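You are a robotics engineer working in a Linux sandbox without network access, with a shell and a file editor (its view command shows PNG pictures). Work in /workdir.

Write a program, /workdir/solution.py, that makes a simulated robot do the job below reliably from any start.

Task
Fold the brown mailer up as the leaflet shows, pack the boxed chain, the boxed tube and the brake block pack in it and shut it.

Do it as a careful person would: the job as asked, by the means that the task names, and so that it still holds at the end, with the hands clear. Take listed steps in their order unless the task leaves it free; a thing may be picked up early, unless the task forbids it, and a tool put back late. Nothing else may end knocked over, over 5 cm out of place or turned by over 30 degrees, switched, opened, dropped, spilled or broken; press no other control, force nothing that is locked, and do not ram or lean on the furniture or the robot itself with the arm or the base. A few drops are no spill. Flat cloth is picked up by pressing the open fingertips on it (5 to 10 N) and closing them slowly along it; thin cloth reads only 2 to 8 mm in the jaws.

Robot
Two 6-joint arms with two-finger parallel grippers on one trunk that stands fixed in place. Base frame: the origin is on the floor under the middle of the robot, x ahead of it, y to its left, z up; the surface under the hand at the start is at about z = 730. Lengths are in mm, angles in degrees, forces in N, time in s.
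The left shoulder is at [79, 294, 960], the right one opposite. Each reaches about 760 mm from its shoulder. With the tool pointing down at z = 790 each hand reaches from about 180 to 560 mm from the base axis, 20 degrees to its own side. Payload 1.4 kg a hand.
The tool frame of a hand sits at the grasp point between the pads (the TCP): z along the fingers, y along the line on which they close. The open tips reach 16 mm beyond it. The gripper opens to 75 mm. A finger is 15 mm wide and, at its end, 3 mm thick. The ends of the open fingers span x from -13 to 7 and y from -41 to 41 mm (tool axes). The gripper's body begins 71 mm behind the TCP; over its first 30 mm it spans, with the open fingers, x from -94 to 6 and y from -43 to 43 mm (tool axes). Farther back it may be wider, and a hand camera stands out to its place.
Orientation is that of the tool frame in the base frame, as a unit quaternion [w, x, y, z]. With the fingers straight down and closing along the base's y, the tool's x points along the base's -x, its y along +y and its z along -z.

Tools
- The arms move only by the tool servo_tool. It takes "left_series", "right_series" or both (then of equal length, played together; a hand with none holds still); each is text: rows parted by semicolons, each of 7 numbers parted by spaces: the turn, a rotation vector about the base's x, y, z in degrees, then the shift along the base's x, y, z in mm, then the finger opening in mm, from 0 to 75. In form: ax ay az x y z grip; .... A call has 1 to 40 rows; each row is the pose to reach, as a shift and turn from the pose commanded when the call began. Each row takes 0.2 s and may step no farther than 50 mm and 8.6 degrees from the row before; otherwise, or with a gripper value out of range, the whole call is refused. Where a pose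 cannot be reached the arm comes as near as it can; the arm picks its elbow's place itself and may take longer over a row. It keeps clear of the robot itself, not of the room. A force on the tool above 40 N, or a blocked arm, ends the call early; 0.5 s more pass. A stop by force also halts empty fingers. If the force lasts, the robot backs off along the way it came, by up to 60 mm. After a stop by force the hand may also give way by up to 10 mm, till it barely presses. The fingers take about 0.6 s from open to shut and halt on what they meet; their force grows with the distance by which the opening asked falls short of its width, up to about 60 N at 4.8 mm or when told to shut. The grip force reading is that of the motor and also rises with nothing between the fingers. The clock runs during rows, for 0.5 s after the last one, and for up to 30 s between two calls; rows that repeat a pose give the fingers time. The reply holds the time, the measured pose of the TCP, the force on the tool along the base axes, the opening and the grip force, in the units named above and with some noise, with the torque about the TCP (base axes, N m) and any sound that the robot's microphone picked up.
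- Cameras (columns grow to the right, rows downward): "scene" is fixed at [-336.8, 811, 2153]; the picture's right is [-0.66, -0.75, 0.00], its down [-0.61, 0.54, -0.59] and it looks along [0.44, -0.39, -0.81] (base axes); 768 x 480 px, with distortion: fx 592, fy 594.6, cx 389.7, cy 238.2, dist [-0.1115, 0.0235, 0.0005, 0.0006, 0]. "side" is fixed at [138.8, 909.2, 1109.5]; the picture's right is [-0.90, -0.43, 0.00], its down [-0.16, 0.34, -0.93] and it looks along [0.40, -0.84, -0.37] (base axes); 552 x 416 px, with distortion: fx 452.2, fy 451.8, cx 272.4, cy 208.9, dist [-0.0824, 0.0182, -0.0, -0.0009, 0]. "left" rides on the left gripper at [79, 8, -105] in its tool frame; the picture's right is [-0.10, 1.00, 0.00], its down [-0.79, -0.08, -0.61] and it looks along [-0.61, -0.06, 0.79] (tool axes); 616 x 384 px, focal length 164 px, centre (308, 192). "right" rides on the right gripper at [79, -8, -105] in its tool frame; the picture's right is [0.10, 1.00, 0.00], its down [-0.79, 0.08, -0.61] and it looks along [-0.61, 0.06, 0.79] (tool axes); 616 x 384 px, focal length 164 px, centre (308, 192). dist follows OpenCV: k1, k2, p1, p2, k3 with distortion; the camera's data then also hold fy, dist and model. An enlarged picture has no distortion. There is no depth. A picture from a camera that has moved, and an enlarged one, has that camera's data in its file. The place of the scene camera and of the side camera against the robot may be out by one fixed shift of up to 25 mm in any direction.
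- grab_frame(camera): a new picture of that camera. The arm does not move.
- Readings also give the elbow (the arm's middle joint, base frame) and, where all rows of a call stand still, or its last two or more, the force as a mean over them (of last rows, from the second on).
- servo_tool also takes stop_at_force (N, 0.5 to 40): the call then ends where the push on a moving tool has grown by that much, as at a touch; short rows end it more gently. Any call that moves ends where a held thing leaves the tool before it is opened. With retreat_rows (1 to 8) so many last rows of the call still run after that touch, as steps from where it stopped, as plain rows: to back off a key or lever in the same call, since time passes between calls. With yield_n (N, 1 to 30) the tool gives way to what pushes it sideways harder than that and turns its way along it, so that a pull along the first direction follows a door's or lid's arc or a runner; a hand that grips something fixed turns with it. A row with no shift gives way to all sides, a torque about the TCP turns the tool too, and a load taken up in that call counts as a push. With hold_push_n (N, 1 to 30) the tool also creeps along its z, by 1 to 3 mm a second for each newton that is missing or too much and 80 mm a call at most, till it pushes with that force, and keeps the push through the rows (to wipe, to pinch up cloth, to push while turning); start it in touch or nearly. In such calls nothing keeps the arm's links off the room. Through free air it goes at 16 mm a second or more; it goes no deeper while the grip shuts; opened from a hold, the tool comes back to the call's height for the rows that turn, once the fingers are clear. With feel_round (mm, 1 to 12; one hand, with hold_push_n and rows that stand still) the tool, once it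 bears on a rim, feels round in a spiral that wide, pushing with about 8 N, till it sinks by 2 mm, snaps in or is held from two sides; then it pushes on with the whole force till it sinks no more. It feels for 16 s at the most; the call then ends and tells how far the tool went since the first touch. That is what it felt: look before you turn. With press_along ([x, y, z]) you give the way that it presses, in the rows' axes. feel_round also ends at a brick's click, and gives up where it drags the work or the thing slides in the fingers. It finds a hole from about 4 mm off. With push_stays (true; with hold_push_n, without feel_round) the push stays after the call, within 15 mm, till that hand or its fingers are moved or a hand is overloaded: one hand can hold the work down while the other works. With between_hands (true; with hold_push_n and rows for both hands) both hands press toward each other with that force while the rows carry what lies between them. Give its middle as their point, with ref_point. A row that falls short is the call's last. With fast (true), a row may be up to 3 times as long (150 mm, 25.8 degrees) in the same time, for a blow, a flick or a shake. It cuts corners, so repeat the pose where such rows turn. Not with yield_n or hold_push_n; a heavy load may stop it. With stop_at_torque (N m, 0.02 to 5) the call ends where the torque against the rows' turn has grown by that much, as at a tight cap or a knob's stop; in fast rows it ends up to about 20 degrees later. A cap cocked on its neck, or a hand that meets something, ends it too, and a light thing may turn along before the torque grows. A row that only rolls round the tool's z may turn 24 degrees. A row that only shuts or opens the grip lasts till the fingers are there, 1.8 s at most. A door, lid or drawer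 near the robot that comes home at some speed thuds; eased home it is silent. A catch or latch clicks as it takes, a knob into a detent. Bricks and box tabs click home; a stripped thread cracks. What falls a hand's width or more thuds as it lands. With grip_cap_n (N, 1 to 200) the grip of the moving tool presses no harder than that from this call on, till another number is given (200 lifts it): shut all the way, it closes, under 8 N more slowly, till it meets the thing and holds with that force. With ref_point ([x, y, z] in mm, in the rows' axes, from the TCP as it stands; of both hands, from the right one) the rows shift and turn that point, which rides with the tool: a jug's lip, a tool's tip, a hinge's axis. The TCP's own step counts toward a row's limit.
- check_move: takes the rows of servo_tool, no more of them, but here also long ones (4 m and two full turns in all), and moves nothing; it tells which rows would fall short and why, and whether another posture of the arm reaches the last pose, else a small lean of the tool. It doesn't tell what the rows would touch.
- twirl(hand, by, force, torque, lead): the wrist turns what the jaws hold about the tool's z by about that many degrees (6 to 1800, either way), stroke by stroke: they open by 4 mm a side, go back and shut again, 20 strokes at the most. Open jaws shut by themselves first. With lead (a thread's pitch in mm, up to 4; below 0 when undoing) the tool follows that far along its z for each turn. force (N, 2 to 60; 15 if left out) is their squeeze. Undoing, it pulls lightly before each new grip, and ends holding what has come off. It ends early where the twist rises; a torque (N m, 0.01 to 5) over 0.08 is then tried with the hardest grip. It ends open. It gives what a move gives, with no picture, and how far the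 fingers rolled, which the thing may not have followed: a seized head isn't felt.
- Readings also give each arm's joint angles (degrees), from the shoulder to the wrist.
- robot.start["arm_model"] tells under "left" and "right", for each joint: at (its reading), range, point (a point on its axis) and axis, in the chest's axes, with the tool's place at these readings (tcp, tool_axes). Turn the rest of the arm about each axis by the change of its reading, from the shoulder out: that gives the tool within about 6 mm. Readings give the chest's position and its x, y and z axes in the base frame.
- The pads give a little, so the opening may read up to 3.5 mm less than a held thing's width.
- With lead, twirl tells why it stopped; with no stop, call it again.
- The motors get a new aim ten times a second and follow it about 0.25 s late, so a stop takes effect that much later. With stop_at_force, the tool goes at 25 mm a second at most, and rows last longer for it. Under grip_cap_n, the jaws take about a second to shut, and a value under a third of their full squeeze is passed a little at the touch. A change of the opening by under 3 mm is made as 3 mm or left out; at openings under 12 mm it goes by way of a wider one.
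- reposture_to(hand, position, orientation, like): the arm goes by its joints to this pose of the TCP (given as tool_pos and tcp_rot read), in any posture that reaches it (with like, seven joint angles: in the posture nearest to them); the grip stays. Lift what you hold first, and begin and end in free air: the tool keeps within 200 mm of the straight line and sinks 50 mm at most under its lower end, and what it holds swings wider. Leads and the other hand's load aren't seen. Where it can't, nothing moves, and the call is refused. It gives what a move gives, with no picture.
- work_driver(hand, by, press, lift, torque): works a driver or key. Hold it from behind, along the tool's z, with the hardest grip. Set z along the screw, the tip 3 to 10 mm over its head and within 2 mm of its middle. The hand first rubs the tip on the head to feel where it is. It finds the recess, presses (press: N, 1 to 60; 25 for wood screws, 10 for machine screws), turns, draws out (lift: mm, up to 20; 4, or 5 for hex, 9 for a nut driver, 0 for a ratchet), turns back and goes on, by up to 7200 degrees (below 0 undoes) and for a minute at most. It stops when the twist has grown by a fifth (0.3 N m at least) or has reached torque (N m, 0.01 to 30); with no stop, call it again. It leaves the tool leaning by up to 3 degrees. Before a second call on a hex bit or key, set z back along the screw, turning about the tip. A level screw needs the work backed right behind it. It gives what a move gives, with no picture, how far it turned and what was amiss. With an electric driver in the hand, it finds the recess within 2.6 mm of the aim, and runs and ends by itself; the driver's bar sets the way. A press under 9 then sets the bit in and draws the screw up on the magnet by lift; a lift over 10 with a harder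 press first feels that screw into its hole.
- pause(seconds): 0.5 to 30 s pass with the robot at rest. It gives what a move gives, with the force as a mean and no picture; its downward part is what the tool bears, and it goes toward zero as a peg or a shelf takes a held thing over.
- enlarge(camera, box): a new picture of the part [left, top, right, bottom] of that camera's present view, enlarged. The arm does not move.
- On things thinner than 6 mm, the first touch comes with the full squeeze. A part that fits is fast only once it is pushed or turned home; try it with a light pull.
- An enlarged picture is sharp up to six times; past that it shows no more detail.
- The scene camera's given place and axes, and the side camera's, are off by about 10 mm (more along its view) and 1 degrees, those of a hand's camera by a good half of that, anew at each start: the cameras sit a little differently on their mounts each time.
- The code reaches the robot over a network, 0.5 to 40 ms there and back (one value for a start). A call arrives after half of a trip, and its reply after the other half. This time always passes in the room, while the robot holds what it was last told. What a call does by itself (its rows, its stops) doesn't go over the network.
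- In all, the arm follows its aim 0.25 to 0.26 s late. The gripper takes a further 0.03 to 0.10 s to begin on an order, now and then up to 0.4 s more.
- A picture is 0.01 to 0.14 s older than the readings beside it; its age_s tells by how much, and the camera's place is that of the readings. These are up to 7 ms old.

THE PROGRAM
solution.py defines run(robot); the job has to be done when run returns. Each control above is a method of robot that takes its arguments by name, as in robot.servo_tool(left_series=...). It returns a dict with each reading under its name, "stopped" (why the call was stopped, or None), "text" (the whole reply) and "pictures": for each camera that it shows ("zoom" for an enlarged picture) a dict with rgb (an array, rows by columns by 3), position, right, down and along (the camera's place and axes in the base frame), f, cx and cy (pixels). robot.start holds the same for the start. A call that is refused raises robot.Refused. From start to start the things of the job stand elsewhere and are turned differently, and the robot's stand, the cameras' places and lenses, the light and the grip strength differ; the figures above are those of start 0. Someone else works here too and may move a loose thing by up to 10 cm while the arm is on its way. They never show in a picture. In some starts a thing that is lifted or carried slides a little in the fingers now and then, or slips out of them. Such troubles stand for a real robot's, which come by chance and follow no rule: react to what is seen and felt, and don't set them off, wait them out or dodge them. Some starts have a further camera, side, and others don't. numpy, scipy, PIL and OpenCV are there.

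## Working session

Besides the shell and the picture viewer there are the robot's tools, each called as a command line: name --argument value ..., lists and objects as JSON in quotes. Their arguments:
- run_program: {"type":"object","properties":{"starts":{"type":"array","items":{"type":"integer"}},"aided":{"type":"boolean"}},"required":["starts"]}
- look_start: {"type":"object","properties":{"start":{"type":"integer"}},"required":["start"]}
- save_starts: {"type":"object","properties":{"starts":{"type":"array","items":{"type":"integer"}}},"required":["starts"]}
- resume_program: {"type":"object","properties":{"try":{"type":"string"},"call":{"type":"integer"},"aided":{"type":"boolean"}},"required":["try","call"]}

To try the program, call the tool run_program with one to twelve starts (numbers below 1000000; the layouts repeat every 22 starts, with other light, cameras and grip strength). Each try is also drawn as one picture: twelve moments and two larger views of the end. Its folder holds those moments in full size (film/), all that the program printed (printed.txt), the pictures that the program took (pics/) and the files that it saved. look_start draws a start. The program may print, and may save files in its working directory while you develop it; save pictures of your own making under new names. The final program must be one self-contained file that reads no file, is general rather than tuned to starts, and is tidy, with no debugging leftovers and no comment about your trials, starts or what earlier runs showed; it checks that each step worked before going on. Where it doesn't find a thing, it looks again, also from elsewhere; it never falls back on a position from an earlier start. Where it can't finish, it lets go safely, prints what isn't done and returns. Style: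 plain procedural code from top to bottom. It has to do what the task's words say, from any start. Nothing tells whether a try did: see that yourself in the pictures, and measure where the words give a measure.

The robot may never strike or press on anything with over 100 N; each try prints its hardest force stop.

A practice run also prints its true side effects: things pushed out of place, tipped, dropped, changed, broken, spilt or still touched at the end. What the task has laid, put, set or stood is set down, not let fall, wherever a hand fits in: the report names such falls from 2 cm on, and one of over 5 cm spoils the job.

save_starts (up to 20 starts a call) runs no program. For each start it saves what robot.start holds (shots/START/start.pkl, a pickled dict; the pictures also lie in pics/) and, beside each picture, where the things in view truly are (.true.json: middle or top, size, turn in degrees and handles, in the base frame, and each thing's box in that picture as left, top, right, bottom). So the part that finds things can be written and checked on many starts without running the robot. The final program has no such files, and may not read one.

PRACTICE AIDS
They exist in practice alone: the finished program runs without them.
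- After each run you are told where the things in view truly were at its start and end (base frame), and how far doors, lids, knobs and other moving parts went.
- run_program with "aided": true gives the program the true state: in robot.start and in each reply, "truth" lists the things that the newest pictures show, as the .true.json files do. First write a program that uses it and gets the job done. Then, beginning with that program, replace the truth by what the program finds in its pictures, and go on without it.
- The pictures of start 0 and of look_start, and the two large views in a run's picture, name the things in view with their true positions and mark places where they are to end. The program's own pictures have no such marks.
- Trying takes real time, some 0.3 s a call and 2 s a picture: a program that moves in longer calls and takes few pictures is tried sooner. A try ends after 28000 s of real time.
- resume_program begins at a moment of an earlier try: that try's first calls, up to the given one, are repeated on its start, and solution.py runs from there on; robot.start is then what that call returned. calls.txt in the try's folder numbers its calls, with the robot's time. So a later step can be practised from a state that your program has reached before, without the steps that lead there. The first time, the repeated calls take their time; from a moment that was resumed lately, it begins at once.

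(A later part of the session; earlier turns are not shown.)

```bash
cd /workdir && cat src/b_arm.py && cat src/e_look.py
```

```text
# ---------------------------------------------------------------- the arms
# Every pose is that of the point between the fingertips. S["x"] holds all that is estimated from pictures:
# each arm's errors (6 joints, 6 of the camera's mount, 3 of its foot), the mailer's place and its folds.
PART = {"left": slice(0, 15), "right": slice(15, 30), "box": slice(30, 33), "folds": slice(33, 49),
        "play": slice(49, 55)}
STIFFNESS = np.array([300.0, 300.0, 300.0, 12.0, 11.0, 10.0])
SQUARE = np.array([0.0, 0.0, 90.0, 90.0, 90.0, 0.0])
BULGES = np.array([(x, s * y, z, 1.0) for s in (-1, 1) for x, y, z in (  # of the camera, the wrist and the gripper
    (105, 30, -133), (-43, 35, -200), (-3, 64, -70), (-82, 64, -70), (6, 43, -117), (-94, 43, -117))])
WRIST_LAG = np.array([0.0, 0.0, 0.0, 0.13, 0.13, 0.13])


def arm_chain(model, chest):
    keep = [0, 1, 3, 4, 5, 6]
    chain = {key: np.array(model[key], float)[keep] for key in ("at", "range", "point", "axis")}
    chain["point"] = chain["point"] + chest
    R = Rotation.from_matrix(np.array(model["tool_axes"], float).T).as_matrix()
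    chain["tip"] = frame(np.array(model["tcp"]) + chest, R) @ frame(TIP)
    chain["twist"] = [frame(p) @ np.pad(np.cross(np.eye(3), unit(a)), (0, 1)) @ frame(-p)
                      for p, a in zip(chain["point"], chain["axis"])]
    tip, points, directions = forward(chain, SQUARE)
    chain["knots"] = [*points[:4], vec(*points[5, :2], points[4, 2])]
    chain["wrist"] = apply(inv(tip), chain["knots"][4])
    chain["sense"] = np.sign(directions.sum(1))
    return chain


def forward(chain, q):
    """The fingertips' pose at joint angles q, or an array of them, with each joint's point and axis."""
    T, points, directions = np.eye(4), [], []
    angles = np.moveaxis(np.radians(q - chain["at"]), -1, 0)[..., None, None]
    for K, point, axis, a in zip(chain["twist"], chain["point"], chain["axis"], angles):
        T = T @ (np.eye(4) + np.sin(a) * K + (1 - np.cos(a)) * (K @ K))
        points.append(T[..., :3, :3] @ point + T[..., :3, 3])
        directions.append(T[..., :3, :3] @ axis)
    return T @ chain["tip"], np.array(points), np.array(directions)


def inverse(chain, T):
    """Joint angles for a pose, or an array of poses, and how far each lies out of the arm's stretch (mm)."""
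    foot, shoulder, elbow, knuckle, wrist = chain["knots"]
    upper, lower = np.linalg.norm(elbow - shoulder), np.linalg.norm(knuckle - elbow)
    x, z = T[..., :3, 0], T[..., :3, 2]
    centre = T[..., :3, 3] + T[..., :3, :3] @ chain["wrist"] - foot
    swing = np.arctan2(centre[..., 1], centre[..., 0])

    def split(v):
        """A vector's part in the arm's plane, as a complex number, and its part across."""
        flat = (v[..., 0] + 1j * v[..., 1]) * np.exp(-1j * swing)
        return flat.real + 1j * v[..., 2], flat.imag

    (z_in, z_across), (x_in, x_across) = split(z), split(x)
    way = np.exp(1j * np.angle(z_in))
    span = split(centre)[0] - complex(*(shoulder - foot)[::2]) - (knuckle - wrist)[2] * way
    length = np.clip(np.abs(span), 30, upper + lower - 0.01)
    first = np.angle(span) + np.arccos((upper ** 2 + length ** 2 - lower ** 2) / (2 * upper * length))
    second = np.angle((span - upper * np.exp(1j * first)) / complex(*(knuckle - elbow)[::2]))
    x_in = x_in / way
    roll = np.arctan2(x_in.real * z_across - x_across * np.abs(z_in), -x_in.imag)
    turns = [swing, np.pi / 2 - first, first - np.pi / 2 - second, second - np.angle(1j * way),
             np.arcsin(z_across.clip(-1, 1)), roll]
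    return SQUARE + chain["sense"] * np.degrees(np.stack(turns, -1)), np.abs(np.abs(span) - length)


def real(hand, q, x=None):
    """Where the fingertips truly are when the motors read q."""
    error = (S["x"] if x is None else x)[PART[hand]]
    return frame(error[12:]) @ forward(S[hand]["chain"], q + error[:6])[0]


def off_stand(T):
    """How far the hand keeps from the robot's own stand in a pose, or an array of poses."""
    x, y, z, _ = np.moveaxis(np.asarray(T) @ BULGES.T, -2, 0)
    return np.minimum(np.maximum(x - 167, z - 868), np.maximum(np.hypot(x - 60, abs(y) - 300) - 75, z - 1030)).min(-1)


def motors(hand, T):
    """Motor angles for true poses, and the room left to the joints' ends and the stand (below 0: out of reach)."""
    chain, error = S[hand]["chain"], S["x"][PART[hand]]
    q, short = inverse(chain, frame(-error[12:]) @ np.asarray(T))
    q = q - error[:6]
    low, high = chain["range"].T.copy()
    low[2], high[2] = 32, 162
    gap = np.minimum(off_stand(forward(chain, q)[0]), off_stand(T) + 12)
    return q, np.minimum(np.minimum(q - low, high - q).min(-1) - short, gap)


def kept_off_stand(hand, T):
    """A pose shifted away from the stand if it is too near, truly or by the motors' readings."""
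    gap = min(off_stand(forward(S[hand]["chain"], motors(hand, T)[0])[0]), off_stand(T) + 12)
    return frame(np.clip(4 - gap, 0, 30) * vec(1, 0, 1)) @ T


def pushing(hand, T, force, at=(0, 0, 0)):
    """The pose to aim at so that the soft joints leave the hand at T, exerting this force at a point of it."""
    q, _ = motors(hand, T)
    tip, points, directions = forward(S[hand]["chain"], q + S["x"][PART[hand]][:6])
    torque = np.cross(directions, apply(tip, at) - points) @ force / 1000
    return real(hand, q + np.degrees(torque / STIFFNESS))


def note(reply):
    """Keep the newest readings; tells why the call ended early, if it did."""
    why = reply.get("stopped") or next((reply[key] for key in reply if "out of reach" in key), None)
    for hand in HANDS:
        if hand + "_tool_pos" in reply:
            w, x, y, z = reply[hand + "_tcp_rot"]
            told = frame(reply[hand + "_tool_pos"], Rotation.from_quat([x, y, z, w]).as_matrix()) @ frame(TIP)
            arm = S[hand]
            arm["joints"] = inverse(arm["chain"], told)[0]
            arm["force"] = np.array(reply[hand + "_force"], float)
            arm["squeeze"] = reply[hand + "_grasp_force"]
            arm["width"] = reply[hand + "_width"]
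            if why:
                arm["sent"] = arm["joints"]
    S["clicks"] += str(reply.get("heard")).count("click")
    return why


def pose(hand):
    return real(hand, S[hand]["joints"])


def aim(hand):
    return real(hand, S[hand]["sent"])


def begin(robot):
    arm = [2.5] * 6 + [5.0] * 3 + [0.5] * 3 + [5.0, 5.0, 3.0]
    S.clear()
    S.update(robot=robot, clicks=0, x=np.zeros(55), doubt=np.diag(np.r_[arm, arm, np.zeros(25)] ** 2))
    for hand in HANDS:
        S[hand] = {"chain": arm_chain(robot.start["arm_model"][hand], np.array(robot.start["chest position"]))}
    note(robot.start)
    for hand in HANDS:
        S[hand].update(sent=S[hand]["joints"], grip=S[hand]["width"], seen=False, holding=False, load=())


def play(hand, rows, **options):
    """Send rows of (pose, opening) to an arm."""
    arm, first = S[hand], 0
    joints, room = motors(hand, [T for T, _ in rows])
    if room.min() < min(motors(hand, aim(hand))[1], 0) - 2:
        raise RuntimeError(f"the {hand} hand does not reach {rows[room.argmin()][0][:3, 3].round()}")
    while first < len(rows):
        start = forward(arm["chain"], arm["sent"])[0] @ frame(-TIP)
        path, lines = [arm["sent"], *joints[first:first + 40]], [np.zeros(7)]
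        for i, (_, grip) in enumerate(rows[first:first + 40]):
            lead = WRIST_LAG * (path[i + 2] - path[i]) / 0.4 if i + 2 < len(path) else 0
            tcp = forward(arm["chain"], path[i + 1] + lead)[0] @ frame(-TIP)
            lines.append([*rotvec(tcp[:3, :3] @ start[:3, :3].T), *(tcp[:3, 3] - start[:3, 3]), np.clip(grip, 0, 75)])
        series = {hand + "_series": ";".join(" ".join(f"{n:.3f}" for n in line) for line in lines[1:])}
        if (np.linalg.norm(np.diff(lines, axis=0)[:, :6].reshape(-1, 2, 3), axis=2) > [8.4, 49]).any():
            series["fast"] = True
        try:
            reply, partner = S["robot"].servo_tool(**series, **options), aim(other(hand))
        except S["robot"].Refused as refusal:
            raise RuntimeError(str(refusal)) from refusal
        arm.update(sent=path[-1], grip=lines[-1][6])
        why = note(reply)
        if why and S[other(hand)]["holding"] and not arm["holding"]:  # a stop takes the push off both hands
            move(other(hand), [partner], rest=1)
        let_go = re.search(r"row (\d+).*left the tool", str(why))
        need(not why or let_go and not arm["holding"], why)
        first += int(let_go[1]) if let_go else 40


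def move(hand, poses, speed=150, grip=None, rest=0, **options):
    """Go through the poses in straight lines, and stay for some rows."""
    grip = S[hand]["grip"] if grip is None else grip
    rows, A = [], aim(hand)
    for B in poses:
        way = np.linalg.norm(B[:3, 3] - A[:3, 3]) / (0.2 * speed)
        swing = np.linalg.norm(rotvec(B[:3, :3] @ A[:3, :3].T)) / np.clip(speed / 15, 2.0, 6.0)
        joints = np.abs(np.diff(motors(hand, [A, B])[0], axis=0)).max() / max(speed / 12, 4.0)
        n = max(1, int(np.ceil(max(way, swing, joints) - 1e-6)))
        rows += [(between(A, B, (i + 1) / n), grip) for i in range(n)]
        A = B
    play(hand, rows + [(A, grip)] * rest, **options)


def wait(seconds):
    note(S["robot"].pause(seconds=seconds))


def place(hand, poses, **options):
    """Move, and make up for what the joints' friction leaves of the way."""
    move(hand, poses, rest=3, **options)
    if S[hand]["force"][2] < 14:
        move(hand, [poses[-1] @ inv(pose(hand)) @ aim(hand)], rest=1)


def lift_off(hand, T, height):
    """Joint angles from a pose up to a height above the table: straight up as far as that goes, then by the shoulder."""
    q, room = motors(hand, [frame(z * UP) @ T for z in np.linspace(0, max(TABLE + height - T[2, 3], 0), 8)])
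    knots = list(q[:max(1, np.argmin(np.r_[room > 1, False]))])
    while real(hand, knots[-1])[2, 3] < TABLE + height - 1 and len(knots) < 40:
        knots.append(knots[-1] - [0, 2, 0, 0, 0, 0])
    return knots


def travel(hand, T, height=100, grip=None, rest=0, tries=3):
    """Go to a pose by the joints, crossing at this height above the table or as much higher as the mailer needs."""
    grip = S[hand]["grip"] if grip is None else grip
    for height in np.arange(height, 300, 20):
        up, down = lift_off(hand, aim(hand), height), lift_off(hand, T, height)
        if clearance([real(hand, q) for q in np.linspace(up[-1], down[-1], 24)], grip, S[hand]["load"]) > 12:
            break
    knots = np.array(up + down[::-1])
    way = np.r_[0, np.cumsum(np.abs(np.diff(knots, axis=0) / [5, 5, 7, 9, 10, 14]).max(1))]
    steps = np.linspace(0, way[-1], int(way[-1]) + 3)[1:]
    path = np.column_stack([np.interp(steps, way, column) for column in knots.T])
    try:
        play(hand, [(kept_off_stand(hand, real(hand, q)), grip) for q in path[:-1]] + [(T, grip)] * (1 + rest))
    except RuntimeError as trouble:
        need(tries > 1 and "robot's body" in str(trouble), trouble)
        move(hand, [frame([25, 0, 20]) @ pose(hand)])
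        travel(hand, T, min(height + 30, 280), grip, rest, tries - 1)


def park(hand):
    s = 1 if hand == "left" else -1
    T = frame([290, s * 420, TABLE + 200], turn(UP, s * 25) @ DOWN)
    if np.linalg.norm((aim(hand) - T)[:3, 3]) > 40:
        travel(hand, T, 190)


def in_reach(hand, poses):
    """The poses up to the first that is out of reach."""
    return poses[:np.argmin(np.r_[motors(hand, poses)[1] > 3, False])]


def drawn_back(hand, T, back):
    """A pose drawn back along the fingers, as far as the arm allows."""
    poses = [T @ frame([0, 0, -k]) for k in np.linspace(0, back, 7)]
    return poses[np.argmin(np.r_[motors(hand, poses[1:])[1] > 0.5, False])]


def roomiest(hand, choices, poses, plenty=25):
    """The choice whose poses stay in reach the longest, and leave the joints the most room."""
    def room(path):
        return len(in_reach(hand, path)), min(motors(hand, in_reach(hand, path) or path)[1].min(), plenty)

    return max(choices, key=lambda choice: room(poses(choice)))


def holds(hand, load=()):
    """Note that a hand has taken hold of something, and at what height."""
    S[hand].update(holding=pose(hand)[2, 3], load=load)


def holds_nothing(hand):
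    S[hand].update(holding=False, load=())


def back_off(hand):
    """Set down what the hand holds, let go of it and draw the hand back."""
    lifted = S[hand]["holding"] and pose(hand)[2, 3] - S[hand]["holding"]
    holds_nothing(hand)
    if lifted > 12 and S[hand]["width"] > 1:
        with contextlib.suppress(RuntimeError):
            move(hand, [frame(-lifted * UP) @ pose(hand)], 25, stop_at_force=10)
    T, wider = pose(hand), min(S[hand]["width"] + 18, 75)
    for goal, grip in ((T, S[hand]["grip"]), (T, wider), (drawn_back(hand, T, 50), wider)):
        with contextlib.suppress(RuntimeError):
            move(hand, [goal], 60, grip, 1, grip_cap_n=200)


def went_well(hand, step):
    """Do a step; where it fails, let go and draw the hand back."""
    try:
        step()
    except RuntimeError as trouble:
        print(f"setback: {trouble}")
        back_off(hand)
        return False
    return True


def insist(step, recover, tries=3):
    """Do a step; where it fails, recover and try again."""
    for _ in range(tries - 1):
        try:
            return step()
        except RuntimeError as trouble:
            print(f"setback: {trouble}")
            recover()
    return step()
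# ---------------------------------------------------------------- looking round
MAP_X, MAP_Y = np.arange(150, 800, 5.0), np.arange(-150, 650, 5.0)
FROM_ABOVE = [(0, -10, 160, 10), (0, 0, 210, 20)]
AT_FRONT_EDGE = [(0, -100, 150, 15), (0, -70, 160, 12), (0, -40, 170, 10)]
FROM_FRONT = [(0, -45, 185, 5), (-20, -50, 180, 18, 0, -20), (20, -50, 200, 12, 0, 20)]
AT_LID = [(0, -35, 235, 16), (-15, -45, 225, 20, 0, -15)]
INTO_BOX = [(0, -20, 125, 22), (0, -5, 110, 28), (0, -30, 130, 30)]


def over(u, v, z, tilt=0.0, lean=0.0, roll=0.0):
    """A pose at the mailer with the camera toward its front, the hand tilted to the front and leaning to its right."""
    R = turn([0, 1, 0], lean) @ turn([1, 0, 0], tilt) @ turn(UP, roll) @ axes(-UP, [0, -1, 0])
    return box_frame() @ frame([u, v, z], R)


def facing(hand, point, distance, tilt=0.0, lean=0.0, roll=0.0):
    """A pose in reach whose camera looks at the point, from about this far and from the side of the arm's foot."""
    foot = S[hand]["chain"]["knots"][0]
    outward = unit((point - foot) * [1, 1, 0])
    R = axes(UP, outward) @ turn([0, 1, 0], -tilt) @ turn([1, 0, 0], lean) @ turn(UP, roll) @ DOWN
    tip = point - R @ (vec(79, 0, -121) + distance * vec(-0.22, 0, 0.975))
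    tip[2] = max(tip[2], TABLE + 85)
    easy = vec(*(foot + (310 + 2.5 * tilt) * outward)[:2], min(tip[2], TABLE + 230))
    poses = [frame(tip + k * (easy - tip), R) for k in np.linspace(0, 1, 21)]
    return poses[np.argmax(np.minimum(motors(hand, poses)[1], 12))]


def look(hand, views=FROM_ABOVE, folds=None, drift=(6, 6, 3)):
    """Find the mailer anew, and the given folds between their bounds, from the first view that shows them."""
    folds, grip = folds or {}, 0 if fold("back wall") > 45 else 75
    middle = apply(box_frame(), [0, 30, 20])
    for view in [*views, None, None, *views[:1], None]:
        T = over(*view) if view else facing(hand, middle, 380, np.random.uniform(5, 25), 0, np.random.uniform(-30, 30))
        if motors(hand, T)[1] < 2 or clearance([T], grip) < 10:
            continue
        travel(hand, T, 100, grip, rest=2)
        picture, before = photo(hand), box_frame()[:3, 3]
        loosen("box", drift)
        if not fit_mailer(picture, ~lines_of(folds), 108 if view else 144):
            continue
        for name, bounds in folds.items():
            scan_fold(picture, name, *bounds)
        if np.linalg.norm(box_frame()[:3, 3] - before) < 35 and (not folds or fit_mailer(picture)):
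            return picture
    raise RuntimeError("the mailer is not to be seen")


def glance(hand, T, grip):
    """Touch up the estimates from one view, on the way to the next hold."""
    if np.linalg.norm((aim(hand) - T)[:3, 3]) > 130:
        travel(hand, T, 150, grip, rest=2)
    else:
        move(hand, [T], grip=grip, rest=2)
    loosen("box", (4, 4, 2))
    fit_mailer(photo(hand), True, 36, 10)


def calibrate(hand):
    """Learn an arm's errors from views of the flat blank."""
    fits = []
    for i, view in enumerate([(330, 15, 0, 0), (240, 0, 0, 0), (240, 5, 0, 80), (250, 5, 33, 0), (240, 5, 0, -80),
                              (250, 5, -33, 0), (260, 42, 0, 0), (240, 25, 0, 40), (230, 25, 0, -40)]):
        travel(hand, facing(hand, apply(box_frame(), [0, 30, 0]), *view), 85, 75, rest=2)
        fits.append(fit_mailer(photo(hand)))
        if i and not S[hand].get("tips seen"):
            S[hand]["tips seen"] = see_fingertips(hand)
    if sum(fits) < 5 or not S[hand]["tips seen"]:
        raise RuntimeError(f"the {hand} camera does not show the blank and the fingers well")


def map_table(pictures):
    """Where the table's near edge runs, and how far each place on the table is from the things that stand on it."""
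    grid = np.stack(np.meshgrid(MAP_X, MAP_Y, [TABLE], indexing="ij"), -1)[:, :, 0]
    foreign = np.zeros(grid.shape[:2], bool)
    for picture in pictures:
        brown, green = brown_parts(picture)[:160], picture["rgb"][:160, :, 1]
        brown &= green > 0.55 * np.median(green[brown])
        rest = cv2.morphologyEx((~brown).astype(np.float32), cv2.MORPH_OPEN, np.ones((3, 3)))
        foreign |= sample(rest, project(picture, camera(picture), grid)) > 0.5
    S["edge"] = np.median((foreign * MAP_X[:, None])[MAP_X < 420][:, (MAP_Y > 100) & (MAP_Y < 450)].max(0))
    foreign[MAP_X < S["edge"] + 25] = False
    foreign = cv2.morphologyEx(foreign.astype(np.uint8), cv2.MORPH_CLOSE, np.ones((1, 31))) > 0
    S["free"] = 5 * cv2.distanceTransform((~foreign).astype(np.uint8), cv2.DIST_L2, 5)


def free_space(points):
    """The least distance from these points to the things on the table."""
    i, j = (np.searchsorted(axis[:-1], np.asarray(points)[..., k]) for k, axis in enumerate((MAP_X, MAP_Y)))
    return S["free"][i, j].min()


def survey():
    """Find the blank, learn both arms' errors from it, and map the table."""
    expect("box", [410, 150, -90], [100, 100, 50])
    park(RIGHT)
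    pictures = []
    for x, tilt in ((290, -5), (400, 38)):
        travel(LEFT, frame([x, 190, TABLE + 240], turn([0, 1, 0], -tilt) @ DOWN), 190, 75, rest=2)
        pictures.append(photo(LEFT, [0, 0, 616, 384]))
    if not any(fit_mailer(picture, True, 252, 180) for picture in pictures):
        look(LEFT, [], drift=(100, 100, 50))
    calibrate(LEFT)
    park(LEFT)
    calibrate(RIGHT)
    park(RIGHT)
    map_table(pictures)
```

```bash
cd /workdir && cat src/c_blank.py src/d_see.py
```

```text
# ---------------------------------------------------------------- the mailer's shape
# Flat coordinates: u along its length, v toward the lid, and the card's middle at height 0.
HALF_CARD = 1.5


def cut_pattern():
    """Each panel's parent, a point on its crease, the way it leads from there, and its outline."""
    def both(half):
        return half + [(-u, v) for u, v in half[::-1]]
    panels = {
        "base": (None, (0, 0), (0, 1), both([(98.3, -59), (98.3, 59)])),
        "front wall": ("base", (0, -59), (0, -1), both([(95, -59), (95, -120.5)])),
        "back wall": ("base", (0, 59), (0, 1), both([(95, 59), (95, 120)])),
        "lid": ("back wall", (0, 120), (0, 1), both([(87.4, 120), (87.4, 234.3)])),
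        "tuck flap": ("lid", (0, 234.3), (0, 1), both([(82.3, 234.3), (82.3, 268), (75.5, 282), (62, 288.5)]))}
    ear = [(95, 62), (146.5, 62), (150, 65.5), (150, 102), (126, 116), (95, 118)]
    wing = [(87.4, 122.5), (97, 124), (108, 131), (120, 143.5), (139, 172), (139, 210), (87.4, 227)]
    for side, s in (("left", -1), ("right", 1)):
        for name, parent, crease, outline in (
                ("front ear", "front wall", 95, [(u, -v) for u, v in ear]),
                ("back ear", "back wall", 95, ear),
                ("outer wall", "base", 98.3, [(98.3, -60), (159.3, -60.5), (159.3, 60.5), (98.3, 60)]),
                ("wall top", side + " outer wall", 159.3, [(159.3, -56), (166, -56), (166, 56), (159.3, 56)]),
                ("inner wall", side + " wall top", 166, [(166, -56), (225.3, -53.5), (225.3, 53.5), (166, 56)]),
                ("lid wing", "lid", 87.4, wing)):
            panels[f"{side} {name}"] = (parent, (s * crease, 0), (s, 0), [(s * u, v) for u, v in outline])
    return {name: (parent, vec(*point, 0), vec(*way, 0), np.array(outline, float))
            for name, (parent, point, way, outline) in panels.items()}


PANELS = cut_pattern()
FOLDS = list(PANELS)[1:]
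EDGE, FLUTES, CREASE, SLOT = range(4)


def blank_lines():
    """Short pieces of every cut edge, row of flutes, crease and slot: panel, kind, both ends and the way out of the panel."""
    lines = []

    def add(panel, kind, a, b, out, heights=(HALF_CARD, -HALF_CARD)):
        count = max(1, round(np.linalg.norm(b - a) / 28))
        for i in range(count):
            for z in heights:
                ends = [vec(*(a + (b - a) * (i + s) / count), z) for s in (0.08, 0.92)]
                lines.append((panel, kind, ends, vec(*out[:2], 0)))

    for i, (name, (parent, point, way, outline)) in enumerate(PANELS.items()):
        for a, b in zip(outline, np.roll(outline, -1, 0)):
            creases = [other for other, (above, p, w, _) in PANELS.items() if above and name in (other, above)
                       and abs((a - p[:2]) @ w[:2]) + abs((b - p[:2]) @ w[:2]) < 0.1]
            out = unit([b[1] - a[1], a[0] - b[0]])
            if name in creases:
                add(i, CREASE, a, b, way)
            elif not creases and np.linalg.norm(b - a) > 14:
                out *= np.sign(out @ (a - outline.mean(0)))
                add(i, EDGE, a, b, out)
                add(i, FLUTES, a, b, out, (0.2, -0.2) if abs(out[1]) > 0.75 else ())
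    for u in (-92, 92):
        for v in (-31, 31):
            add(0, SLOT, vec(u, v - 11), vec(u, v + 11), vec(1, 0), [HALF_CARD])
            for end in (-12.5, 12.5):
                add(0, EDGE, vec(u - 1.5, v + end), vec(u + 1.5, v + end), vec(0, -np.sign(end)), [HALF_CARD])
    return [np.array(column) for column in zip(*lines)]


LINE_PANEL, LINE_KIND, LINE_ENDS, LINE_OUT = blank_lines()


def on_table(x, y, yaw):
    return frame([x, y, TABLE], turn(UP, yaw))


def box_frame(x=None):
    """The middle of the mailer's base."""
    return on_table(*(S["x"] if x is None else x)[PART["box"]])


def fold(name):
    return S["x"][PART["folds"]][FOLDS.index(name)]


def hinge(name, degrees):
    _, point, way, _ = PANELS[name]
    return frame(point, turn(np.cross(way, UP), degrees)) @ frame(-point)


def panel_frames(x=None):
    """For each panel, the transform that takes its flat coordinates to where it is."""
    x = S["x"] if x is None else x
    frames = {"base": box_frame(x) @ frame(HALF_CARD * UP)}
    for name, degrees in zip(FOLDS, x[PART["folds"]]):
        frames[name] = frames[PANELS[name][0]] @ hinge(name, degrees)
    return frames


def expect(what, value, spread):
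    """Start the estimate of a fold, or of the mailer's place, afresh; with no value, from where it was."""
    where = np.arange(55)[PART[what]] if what in PART else [PART["folds"].start + FOLDS.index(what)]
    if value is not None:
        S["x"][where] = value
    S["doubt"][where, :] = 0
    S["doubt"][:, where] = 0
    S["doubt"][where, where] = np.square(spread)


def loosen(what, spread):
    """Allow for a change in the last three estimates of this part: the mailer's place, or that of an arm's foot."""
    where = np.arange(55)[PART[what]][-3:]
    S["doubt"][where, where] += np.square(spread)


def expect_moved(shift, spread):
    B = shift @ box_frame()
    expect("box", [*B[:2, 3], rotvec(B[:3, :3])[2]], spread)


def hidden(points, eye, frames):
    """Which of the points lie behind a panel, seen from the eye."""
    behind = np.zeros(len(points), bool)
    for name, F in frames.items():
        outline, local, source = PANELS[name][3], apply(inv(F), points), apply(inv(F), eye)
        crosses = local[:, 2] * source[2] < 0
        share = local[:, 2:] / np.where(crosses, local[:, 2] - source[2], 1)[:, None]
        hit = (local + share * (source - local))[:, None, :2] - outline
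        side = np.roll(outline, -1, 0) - outline
        area = side[:, 0] * hit[..., 1] - side[:, 1] * hit[..., 0]
        behind |= crosses & ((area > 0).all(1) | (area < 0).all(1))
    return behind


def hand_points(width):
    """Points on the fingers, the gripper's body and its camera."""
    points = [(x, y, -z) for x in (63, 95) for y in (-22, 22) for z in (105, 137)]
    for z, back, thick in ((0, -7, 3), (12, -17, 5), (25, -28, 8), (45, -47, 15), (68, -92, 25), (87, -94, 25)):
        half = max(width / 2 + thick, 43 * (z > 60))
        points += [(x, y, -z) for x in np.linspace(6, back, 2 - back // 25) for y in (-half, half)]
    return np.array(points + [(x, y, -117) for x in (6, -44, -94) for y in (-43, 43)])


def clearance(poses, width, load=()):
    """How near the hand, with the points of its load, comes to the mailer in these poses."""
    body = np.array([*hand_points(width), *load])
    points, least = np.vstack([apply(T, body) for T in poses]), 99.0
    for name, F in panel_frames().items():
        local, outline = apply(inv(F), points), PANELS[name][3]
        beyond = np.maximum(np.maximum(outline.min(0) - local[:, :2], local[:, :2] - outline.max(0)), 0)
        least = min(least, np.sqrt((beyond ** 2).sum(1) + local[:, 2] ** 2).min())
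    return least
# ---------------------------------------------------------------- seeing with the hands' cameras
WIDE = [98, 0, 518, 262]
APEX = vec(6.0, 2.0, 0.0)


def told_camera(picture):
    R = np.column_stack([picture["right"], picture["down"], picture["along"]])
    return frame(picture["position"], Rotation.from_matrix(R).as_matrix())


def photo(hand, box=WIDE):
    picture = dict(S["robot"].enlarge(camera=hand, box=box)["pictures"]["zoom"])
    q = S[hand]["joints"]
    picture.update(hand=hand, joints=q, width=S[hand]["width"],
                   mount=inv(forward(S[hand]["chain"], q)[0]) @ told_camera(picture))
    return picture


def mount(picture, x):
    error = x[PART[picture["hand"]]]
    return frame(error[6:9]) @ picture["mount"] @ frame(0, from_rotvec(error[9:12]))


def camera(picture, x=None):
    x = S["x"] if x is None else x
    slack = x[PART["play"]]
    return real(picture["hand"], picture["joints"], x) @ frame(slack[:3], from_rotvec(slack[3:])) @ mount(picture, x)


def project(picture, C, points):
    local = apply(inv(C), points)
    ray = local[..., :2] / np.maximum(local[..., 2:], 1.0)
    k = picture.get("dist", [0, 0])
    r2 = np.minimum((ray ** 2).sum(-1, keepdims=True), 1.5)
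    focal = vec(picture["f"], picture.get("fy", picture["f"]))
    return ray * (1 + k[0] * r2 + k[1] * r2 ** 2) * focal + [picture["cx"] - 0.5, picture["cy"] - 0.5]


def sample(image, pixels):
    grid = pixels.astype(np.float32).reshape(-1, pixels.shape[-2], 2)
    values = cv2.remap(image, grid[..., 0], grid[..., 1], cv2.INTER_LINEAR, borderValue=[np.nan] * 4)
    return values.reshape(pixels.shape[:-1] + image.shape[2:])


def root(doubt):
    """Columns that span the doubt, each one standard deviation long."""
    size, ways = np.linalg.eigh(doubt)
    return ways[:, size > 1e-6] * np.sqrt(size[size > 1e-6])


def see_fingertips(hand):
    """Learn how the camera sits on its mount from where the open fingers' ends show."""
    picture = photo(hand, [231, 125, 385, 221])
    red, _, blue = cv2.split(cv2.GaussianBlur(picture["rgb"].astype(np.float32), (0, 0), 0.8))
    grey = cv2.blur(red - blue, (3, 3)) < 0.62 * np.median((red - blue)[:200])
    dark = (grey & (red < (np.percentile(red[-60:], 10) + np.median(red[:200])) / 2)).astype(np.uint8)
    labels = cv2.connectedComponents(cv2.morphologyEx(dark, cv2.MORPH_OPEN, np.ones((7, 7))))[1]
    tips = np.array([(APEX + [0, picture["width"] / 2, 0]) * [1, s, 1] for s in (-1, 1)])
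    expected = project(picture, mount(picture, S["x"]), tips)
    across = unit(expected[1] - expected[0])
    seen = []
    for corner in (labels[-50:, :110], labels[-50:, -110:]):
        if not corner.any():
            return False
        pixels = np.argwhere(labels == np.bincount(corner[corner > 0]).argmax())[:, ::-1]
        height = pixels @ [across[1], -across[0]]
        end = pixels[height > height.max() - 5].mean(0)
        seen.append(end + 2.5 * vec(across[1], -across[0]))
    L = root(S["doubt"])
    fit = least_squares(lambda z: np.r_[(project(picture, mount(picture, S["x"] + L @ z), tips) - seen).ravel(), z],
                        np.zeros(L.shape[1]))
    if fit.cost > 12:
        return False
    S.update(x=S["x"] + L @ fit.x, doubt=L @ np.linalg.inv(fit.jac.T @ fit.jac) @ L.T)
    return True


def brown_parts(picture):
    """Where a picture shows card or wood."""
    r, g, b = np.moveaxis(cv2.blur(np.log(picture["rgb"].astype(np.float32) + 4), (3, 3)), 2, 0)
    brown = (r - b > 0.2) & (r - b < 1.15) & (r - g > 0.02) & (r - g < 0.55)
    if brown.any():
        brown &= (g > np.median(g[brown]) - 0.95) & (g - b > 0.55 * np.percentile((g - b)[brown], 75))
    return brown | (r > 5.53) & (g - b > 0.08) & (g - b < 0.5)


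def finger_shadow(picture, x):
    """Where the hand's own fingers stand in its picture."""
    covered = np.zeros(picture["rgb"].shape[:2], np.uint8)
    for s in (-1, 1):
        corners = [(px, s * (picture["width"] / 2 + py), pz) for pz, back, thick in ((2, -8, 5), (-45, -47, 17))
                   for px in (7, back) for py in (-1.5, thick)]
        pixels = project(picture, mount(picture, x), np.array(corners))
        cv2.fillConvexPoly(covered, cv2.convexHull(pixels.round().astype(np.int32)), 1)
    return covered > 0


def card_image(picture):
    """Brightness and redness, as logarithms; blank where a wide patch is neither card nor wood."""
    logs = np.log(picture["rgb"].astype(np.float32) + 4)
    foreign = cv2.morphologyEx((~brown_parts(picture)).astype(np.uint8), cv2.MORPH_OPEN, np.ones((9, 9)))
    image = np.dstack([logs[..., 1], 3 * cv2.blur(logs[..., 0] - logs[..., 1], (3, 3))])
    image[(cv2.erode(foreign, np.ones((11, 11))) > 0) | finger_shadow(picture, S["x"])] = np.nan
    return image


def line_points(x, flat):
    F = np.array(list(panel_frames(x).values()))[LINE_PANEL]
    return np.einsum("nij,n...j->n...i", F[:, :3, :3], flat) + F[:, None, :3, 3]


def line_middles(picture, x):
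    return project(picture, camera(picture, x), line_points(x, LINE_ENDS).mean(1))


def card_sides(x, eye):
    """For the lines on the mailer's outline, as the eye sees it, the side on which the card lies; 0 for the rest."""
    ends, frames = line_points(x, LINE_ENDS) - eye, panel_frames(x)
    aside = np.cross(ends[:, 1], ends[:, 0])
    aside *= 6 / np.linalg.norm(aside, axis=1, keepdims=True)
    return sum(s * hidden(eye + 9 * (ends.mean(1) + s * aside), eye, frames) for s in (1, -1))


def line_peaks(picture, image, x, reach, wanted):
    """For each line in view, the likeliest places across it (pixels from where x has it) and how clear they are."""
    C, middle = camera(picture, x), LINE_ENDS.mean(1, keepdims=True)
    points = line_points(x, np.concatenate([LINE_ENDS, middle, middle + LINE_OUT[:, None]], 1))
    pixels = project(picture, C, points)
    along = pixels[:, 1] - pixels[:, 0]
    length = np.linalg.norm(along, axis=1)
    normal = along[:, ::-1] * [1, -1] / np.maximum(length, 1e-6)[:, None]
    depth = apply(inv(C), points[:, 2])[:, 2]
    bent = np.abs(np.r_[0, x[PART["folds"]]])[LINE_PANEL] > 25
    band = (LINE_KIND == SLOT) | (LINE_KIND == CREASE) & ~bent
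    scale = np.where(band, np.abs(((pixels[:, 3] - pixels[:, 2]) * normal).sum(1)), picture["f"] / np.maximum(depth, 1))
    covered = hidden(points[:, :2].reshape(-1, 3), C[:3, 3], panel_frames(x)).reshape(-1, 2).any(1)
    sight = C[:3, 3] - points[:, 2]
    face = ((points[:, 3] - points[:, 2]) * sight).sum(1) / np.linalg.norm(sight, axis=1)
    unclear = band & (np.abs(middle[:, 0, 0]) > 150) | (LINE_KIND == FLUTES) & ((face * scale < 0.9) | (length < 18))
    use = np.flatnonzero(wanted & ~covered & ~unclear & (depth > 40) & (scale > 0.3) & (length > 2)
                         & ~np.isnan(sample(image, pixels[:, :3])).any((1, 2)))
    if not len(use):
        return None
    band, scale = band[use], scale[use]
    step = np.where(band, 0.6 * scale, 0.6)
    offsets = step[:, None] * np.arange(-reach - 10, reach + 11)
    grid = (pixels[use, 0, None, None] + np.linspace(0, 1, 16)[:, None, None] * along[use, None, None]
            + offsets[:, None, :, None] * normal[use, None, None])
    strips = sample(image, grid)
    profile = strips.mean(1)
    stripes = gaussian_filter1d(np.median(np.abs(strips[:, 2:] - strips[:, :-2])[..., 0], 1), 2, 1, truncate=2.5)
    ridge = gaussian_filter1d(profile[..., 0] - np.nanmean(profile[..., 0], 1, keepdims=True), 3.5, 1, order=2, truncate=3.5)
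    edge = np.linalg.norm(gaussian_filter1d(profile, 1.3, 1, order=1, truncate=3), axis=-1)
    side = card_sides(x, C[:3, 3])[use, None]
    lighter, redder = side * np.moveaxis(gaussian_filter1d(profile, 6, 1, order=1, truncate=2), -1, 0)
    edge *= np.where((side == 0) | (lighter > 0.015), 1, np.nan_to_num(redder / 0.002, nan=1).clip(0.01, 1))
    kind = LINE_KIND[use, None]
    response = np.nan_to_num(np.select([kind == FLUTES, kind == SLOT, band[:, None]],
                                       [stripes / 0.1, ridge / 0.0048, ridge / 0.0012], edge / 0.012))
    before, here, after = response[:, :-2], response[:, 1:-1], response[:, 2:]
    peaks = np.where((here > before) & (here >= after) & (here > 0) & (before * after != 0), here, 0)
    places = offsets[:, 1:-1] + step[:, None] * 0.5 * (before - after) / np.minimum(before - 2 * here + after, -1e-6)
    best = np.argsort(-peaks, 1)[:, :6]
    clear = np.take_along_axis(peaks, best, 1) ** 3
    noise = np.hypot(0.4, scale * np.where((LINE_KIND[use] == CREASE) & ~band, 1.3, 0.45))
    return use, normal[use], np.take_along_axis(places, best, 1).clip(-999, 999), clear / (1 + clear), noise


def best_match(A, z0, places, clear, noise, tries, blur):
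    """The parameters that put the most lines on peaks; lines move by A per unit of the parameters."""
    z = z0 + np.random.default_rng(0).normal(size=(tries, len(z0))) * np.linspace(0, 1.3, tries)[:, None]
    sway = np.linalg.norm(A, axis=1)
    for share in [*np.geomspace(blur, 0.02, 12), 0, 0, 0]:
        spread = np.hypot(noise, share * sway)
        miss = places - ((z - z0) @ A.T)[..., None]
        like = clear * np.exp(-0.5 * (miss / spread[:, None]) ** 2)
        total = like.sum(-1) + 1e-12
        weight = total / (total + 0.1) / spread ** 2
        goal = (like * places).sum(-1) / total + A @ z0
        normal = A.T * weight[:, None] @ A + np.eye(len(z0))
        z = np.linalg.solve(normal, ((weight * goal) @ A)[..., None])[..., 0]
    best = np.argmax(np.log(total + 0.1).sum(1) - 0.5 * (z ** 2).sum(1))
    return z[best], normal[best], total[best] / (total[best] + 0.1)


def line_sway(picture, x, L):
    """How far each line's middle moves in the picture for each column of L."""
    now = line_middles(picture, x)
    return np.stack([(line_middles(picture, x + 0.01 * column) - now) / 0.01 for column in L.T], -1)


def fit_lines(picture, image, x, doubt, wanted):
    """The estimates and their doubt, brought into line with a picture, and how well each line in view matched."""
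    L = root(doubt)
    z = np.zeros(L.shape[1])
    for reach, tries, blur in ((55, 120, 0.4), (20, 1, 0.1), (8, 1, 0.03)):
        found = line_peaks(picture, image, x + L @ z, reach, wanted)
        if found is None:
            return x, doubt, np.zeros(1)
        use, normal, places, clear, noise = found
        A = np.einsum("nik,ni->nk", line_sway(picture, x + L @ z, L)[use], normal)
        z, sure, matched = best_match(A, z, places, clear, noise, tries, blur)
    return x + L @ z, L @ np.linalg.inv(sure) @ L.T, matched


def outline_scores(picture, image, x, wanted, shifts, yaw, gap):
    """For each shift of the mailer, how plainly each piece of its outline parts the redder card from the wood."""
    C = camera(picture, x)
    rims = (line_points(x, LINE_ENDS + LINE_OUT[:, None]) - line_points(x, LINE_ENDS))[:, 0, 2] * (LINE_KIND == EDGE) > 0.7
    sides = card_sides(x, C[:3, 3]) * (LINE_ENDS[:, 0, 2] > 1) * (wanted & ~rims)
    ends = apply(box_frame(x) @ frame(0, turn(UP, yaw)) @ inv(box_frame(x)), line_points(x, LINE_ENDS)[sides != 0])
    pixels = project(picture, C, ends + np.reshape(shifts, (-1, 1, 1, 3)))
    scale = gap * sides[sides != 0] / np.linalg.norm(ends[:, 1] - ends[:, 0], axis=1)
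    inward = (pixels[:, :, 1] - pixels[:, :, 0])[..., ::-1] * [1, -1] * scale[:, None]
    smooth = cv2.blur(np.nan_to_num(image, nan=1e4), (5, 5))
    smooth[smooth > 9] = np.nan
    lighter, redder = np.moveaxis(sample(smooth, pixels.mean(2) + inward) - sample(smooth, pixels.mean(2) - inward), -1, 0)
    return np.where((lighter > 0.12) & (redder < 0.04), np.nan, np.tanh(redder / 0.05))  # wood in shade is as red as card


def search_mailer(picture, image, wanted, reach, swing):
    """Estimates and doubt that put the mailer's outline where the picture best shows it, within these bounds."""
    steps = np.arange(-reach, reach + 1, 12.0)
    shifts = np.array([(a, b, 0) for a in steps for b in steps if np.hypot(a, b) < reach + 8])
    yaws = np.arange(-swing, swing + 1, 5.0)
    scores = np.array([np.nansum(outline_scores(picture, image, S["x"], wanted, shifts, yaw, 13) - 0.3, 1) for yaw in yaws])
    i, j = np.unravel_index(scores.argmax(), scores.shape)
    found, doubt = S["x"].copy(), S["doubt"].copy()
    found[PART["box"]] += [*shifts[j, :2], yaws[i]]
    ahead = apply(inv(camera(picture)), line_points(found, LINE_ENDS).mean(1))
    use = ahead[:, 2] > 0.5 * np.linalg.norm(ahead, axis=1)
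    x = S["x"]
    if S[picture["hand"]]["seen"] or not S[other(picture["hand"])]["seen"]:
        x = found
        doubt[PART["box"], PART["box"]] += np.diag([60.0, 60.0, 15.0]) ** 2
    L = root(doubt)
    goal = line_middles(picture, found)
    fit = least_squares(lambda z: np.r_[(line_middles(picture, x + L @ z) - goal)[use].ravel() / 70, z],
                        np.zeros(L.shape[1]), max_nfev=4)
    return x + L @ fit.x, L @ np.linalg.inv(fit.jac.T @ fit.jac) @ L.T


def merit(picture, image, x, wanted, matched):
    """Above 0 where enough lines match, and the outline runs between card and wood."""
    outline = outline_scores(picture, image, x, wanted, np.zeros(3), 0, 7)
    return min(matched.sum() / (len(matched) + 6) - 0.45, (np.nansum(outline) + 2) / (np.isfinite(outline).sum() + 3) - 0.5)


def fit_mailer(picture, wanted=True, reach=108, swing=30):
    """Bring the estimates into line with a picture, searching wider if need be; tells whether they fit."""
    expect("play", 0, [0.8, 0.8, 0.6, 0.25, 0.25, 0.2])
    image, fits = card_image(picture), []
    for wide in (False, True):
        start = search_mailer(picture, image, wanted, reach, swing) if wide else (S["x"], S["doubt"])
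        x, doubt, matched = fit_lines(picture, image, *start, wanted)
        fits.append((merit(picture, image, x, wanted, matched) - 0.05 * wide, x, doubt))
        if fits[0][0] > 0.17 and S[picture["hand"]]["seen"]:
            break
    best, x, doubt = max(fits, key=lambda fit: fit[0])
    if best > 0:
        S.update(x=x, doubt=doubt)
        S[picture["hand"]]["seen"] = True
    return best > 0


def lines_of(names):
    """Which lines lie on these panels or on those that hang on them."""
    family = set(names)
    for name, (parent, *_) in PANELS.items():
        if parent in family:
            family.add(name)
    return np.array([name in family for name in PANELS])[LINE_PANEL]


def scan_fold(picture, name, low, high):
    """Try a fold at every angle between these, and expect it at the one that the picture bears out best."""
    image, x, wanted = card_image(picture), S["x"].copy(), lines_of([name])

    def score(angle):
        x[PART["folds"].start + FOLDS.index(name)] = angle
        found = line_peaks(picture, image, x, 8, wanted)
        if found is None:
            return 0
        use, _, places, clear, noise = found
        matched = (clear * np.exp(-0.5 * (places / (noise[:, None] + 1)) ** 2)).max(1)
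        return np.where(LINE_KIND[use] == FLUTES, 2 * matched - 1, matched - 0.3).sum()

    expect(name, max(np.arange(low, high + 1, 2.0), key=lambda angle: score(angle) - 0.01 * abs(angle - fold(name))), 3)
```

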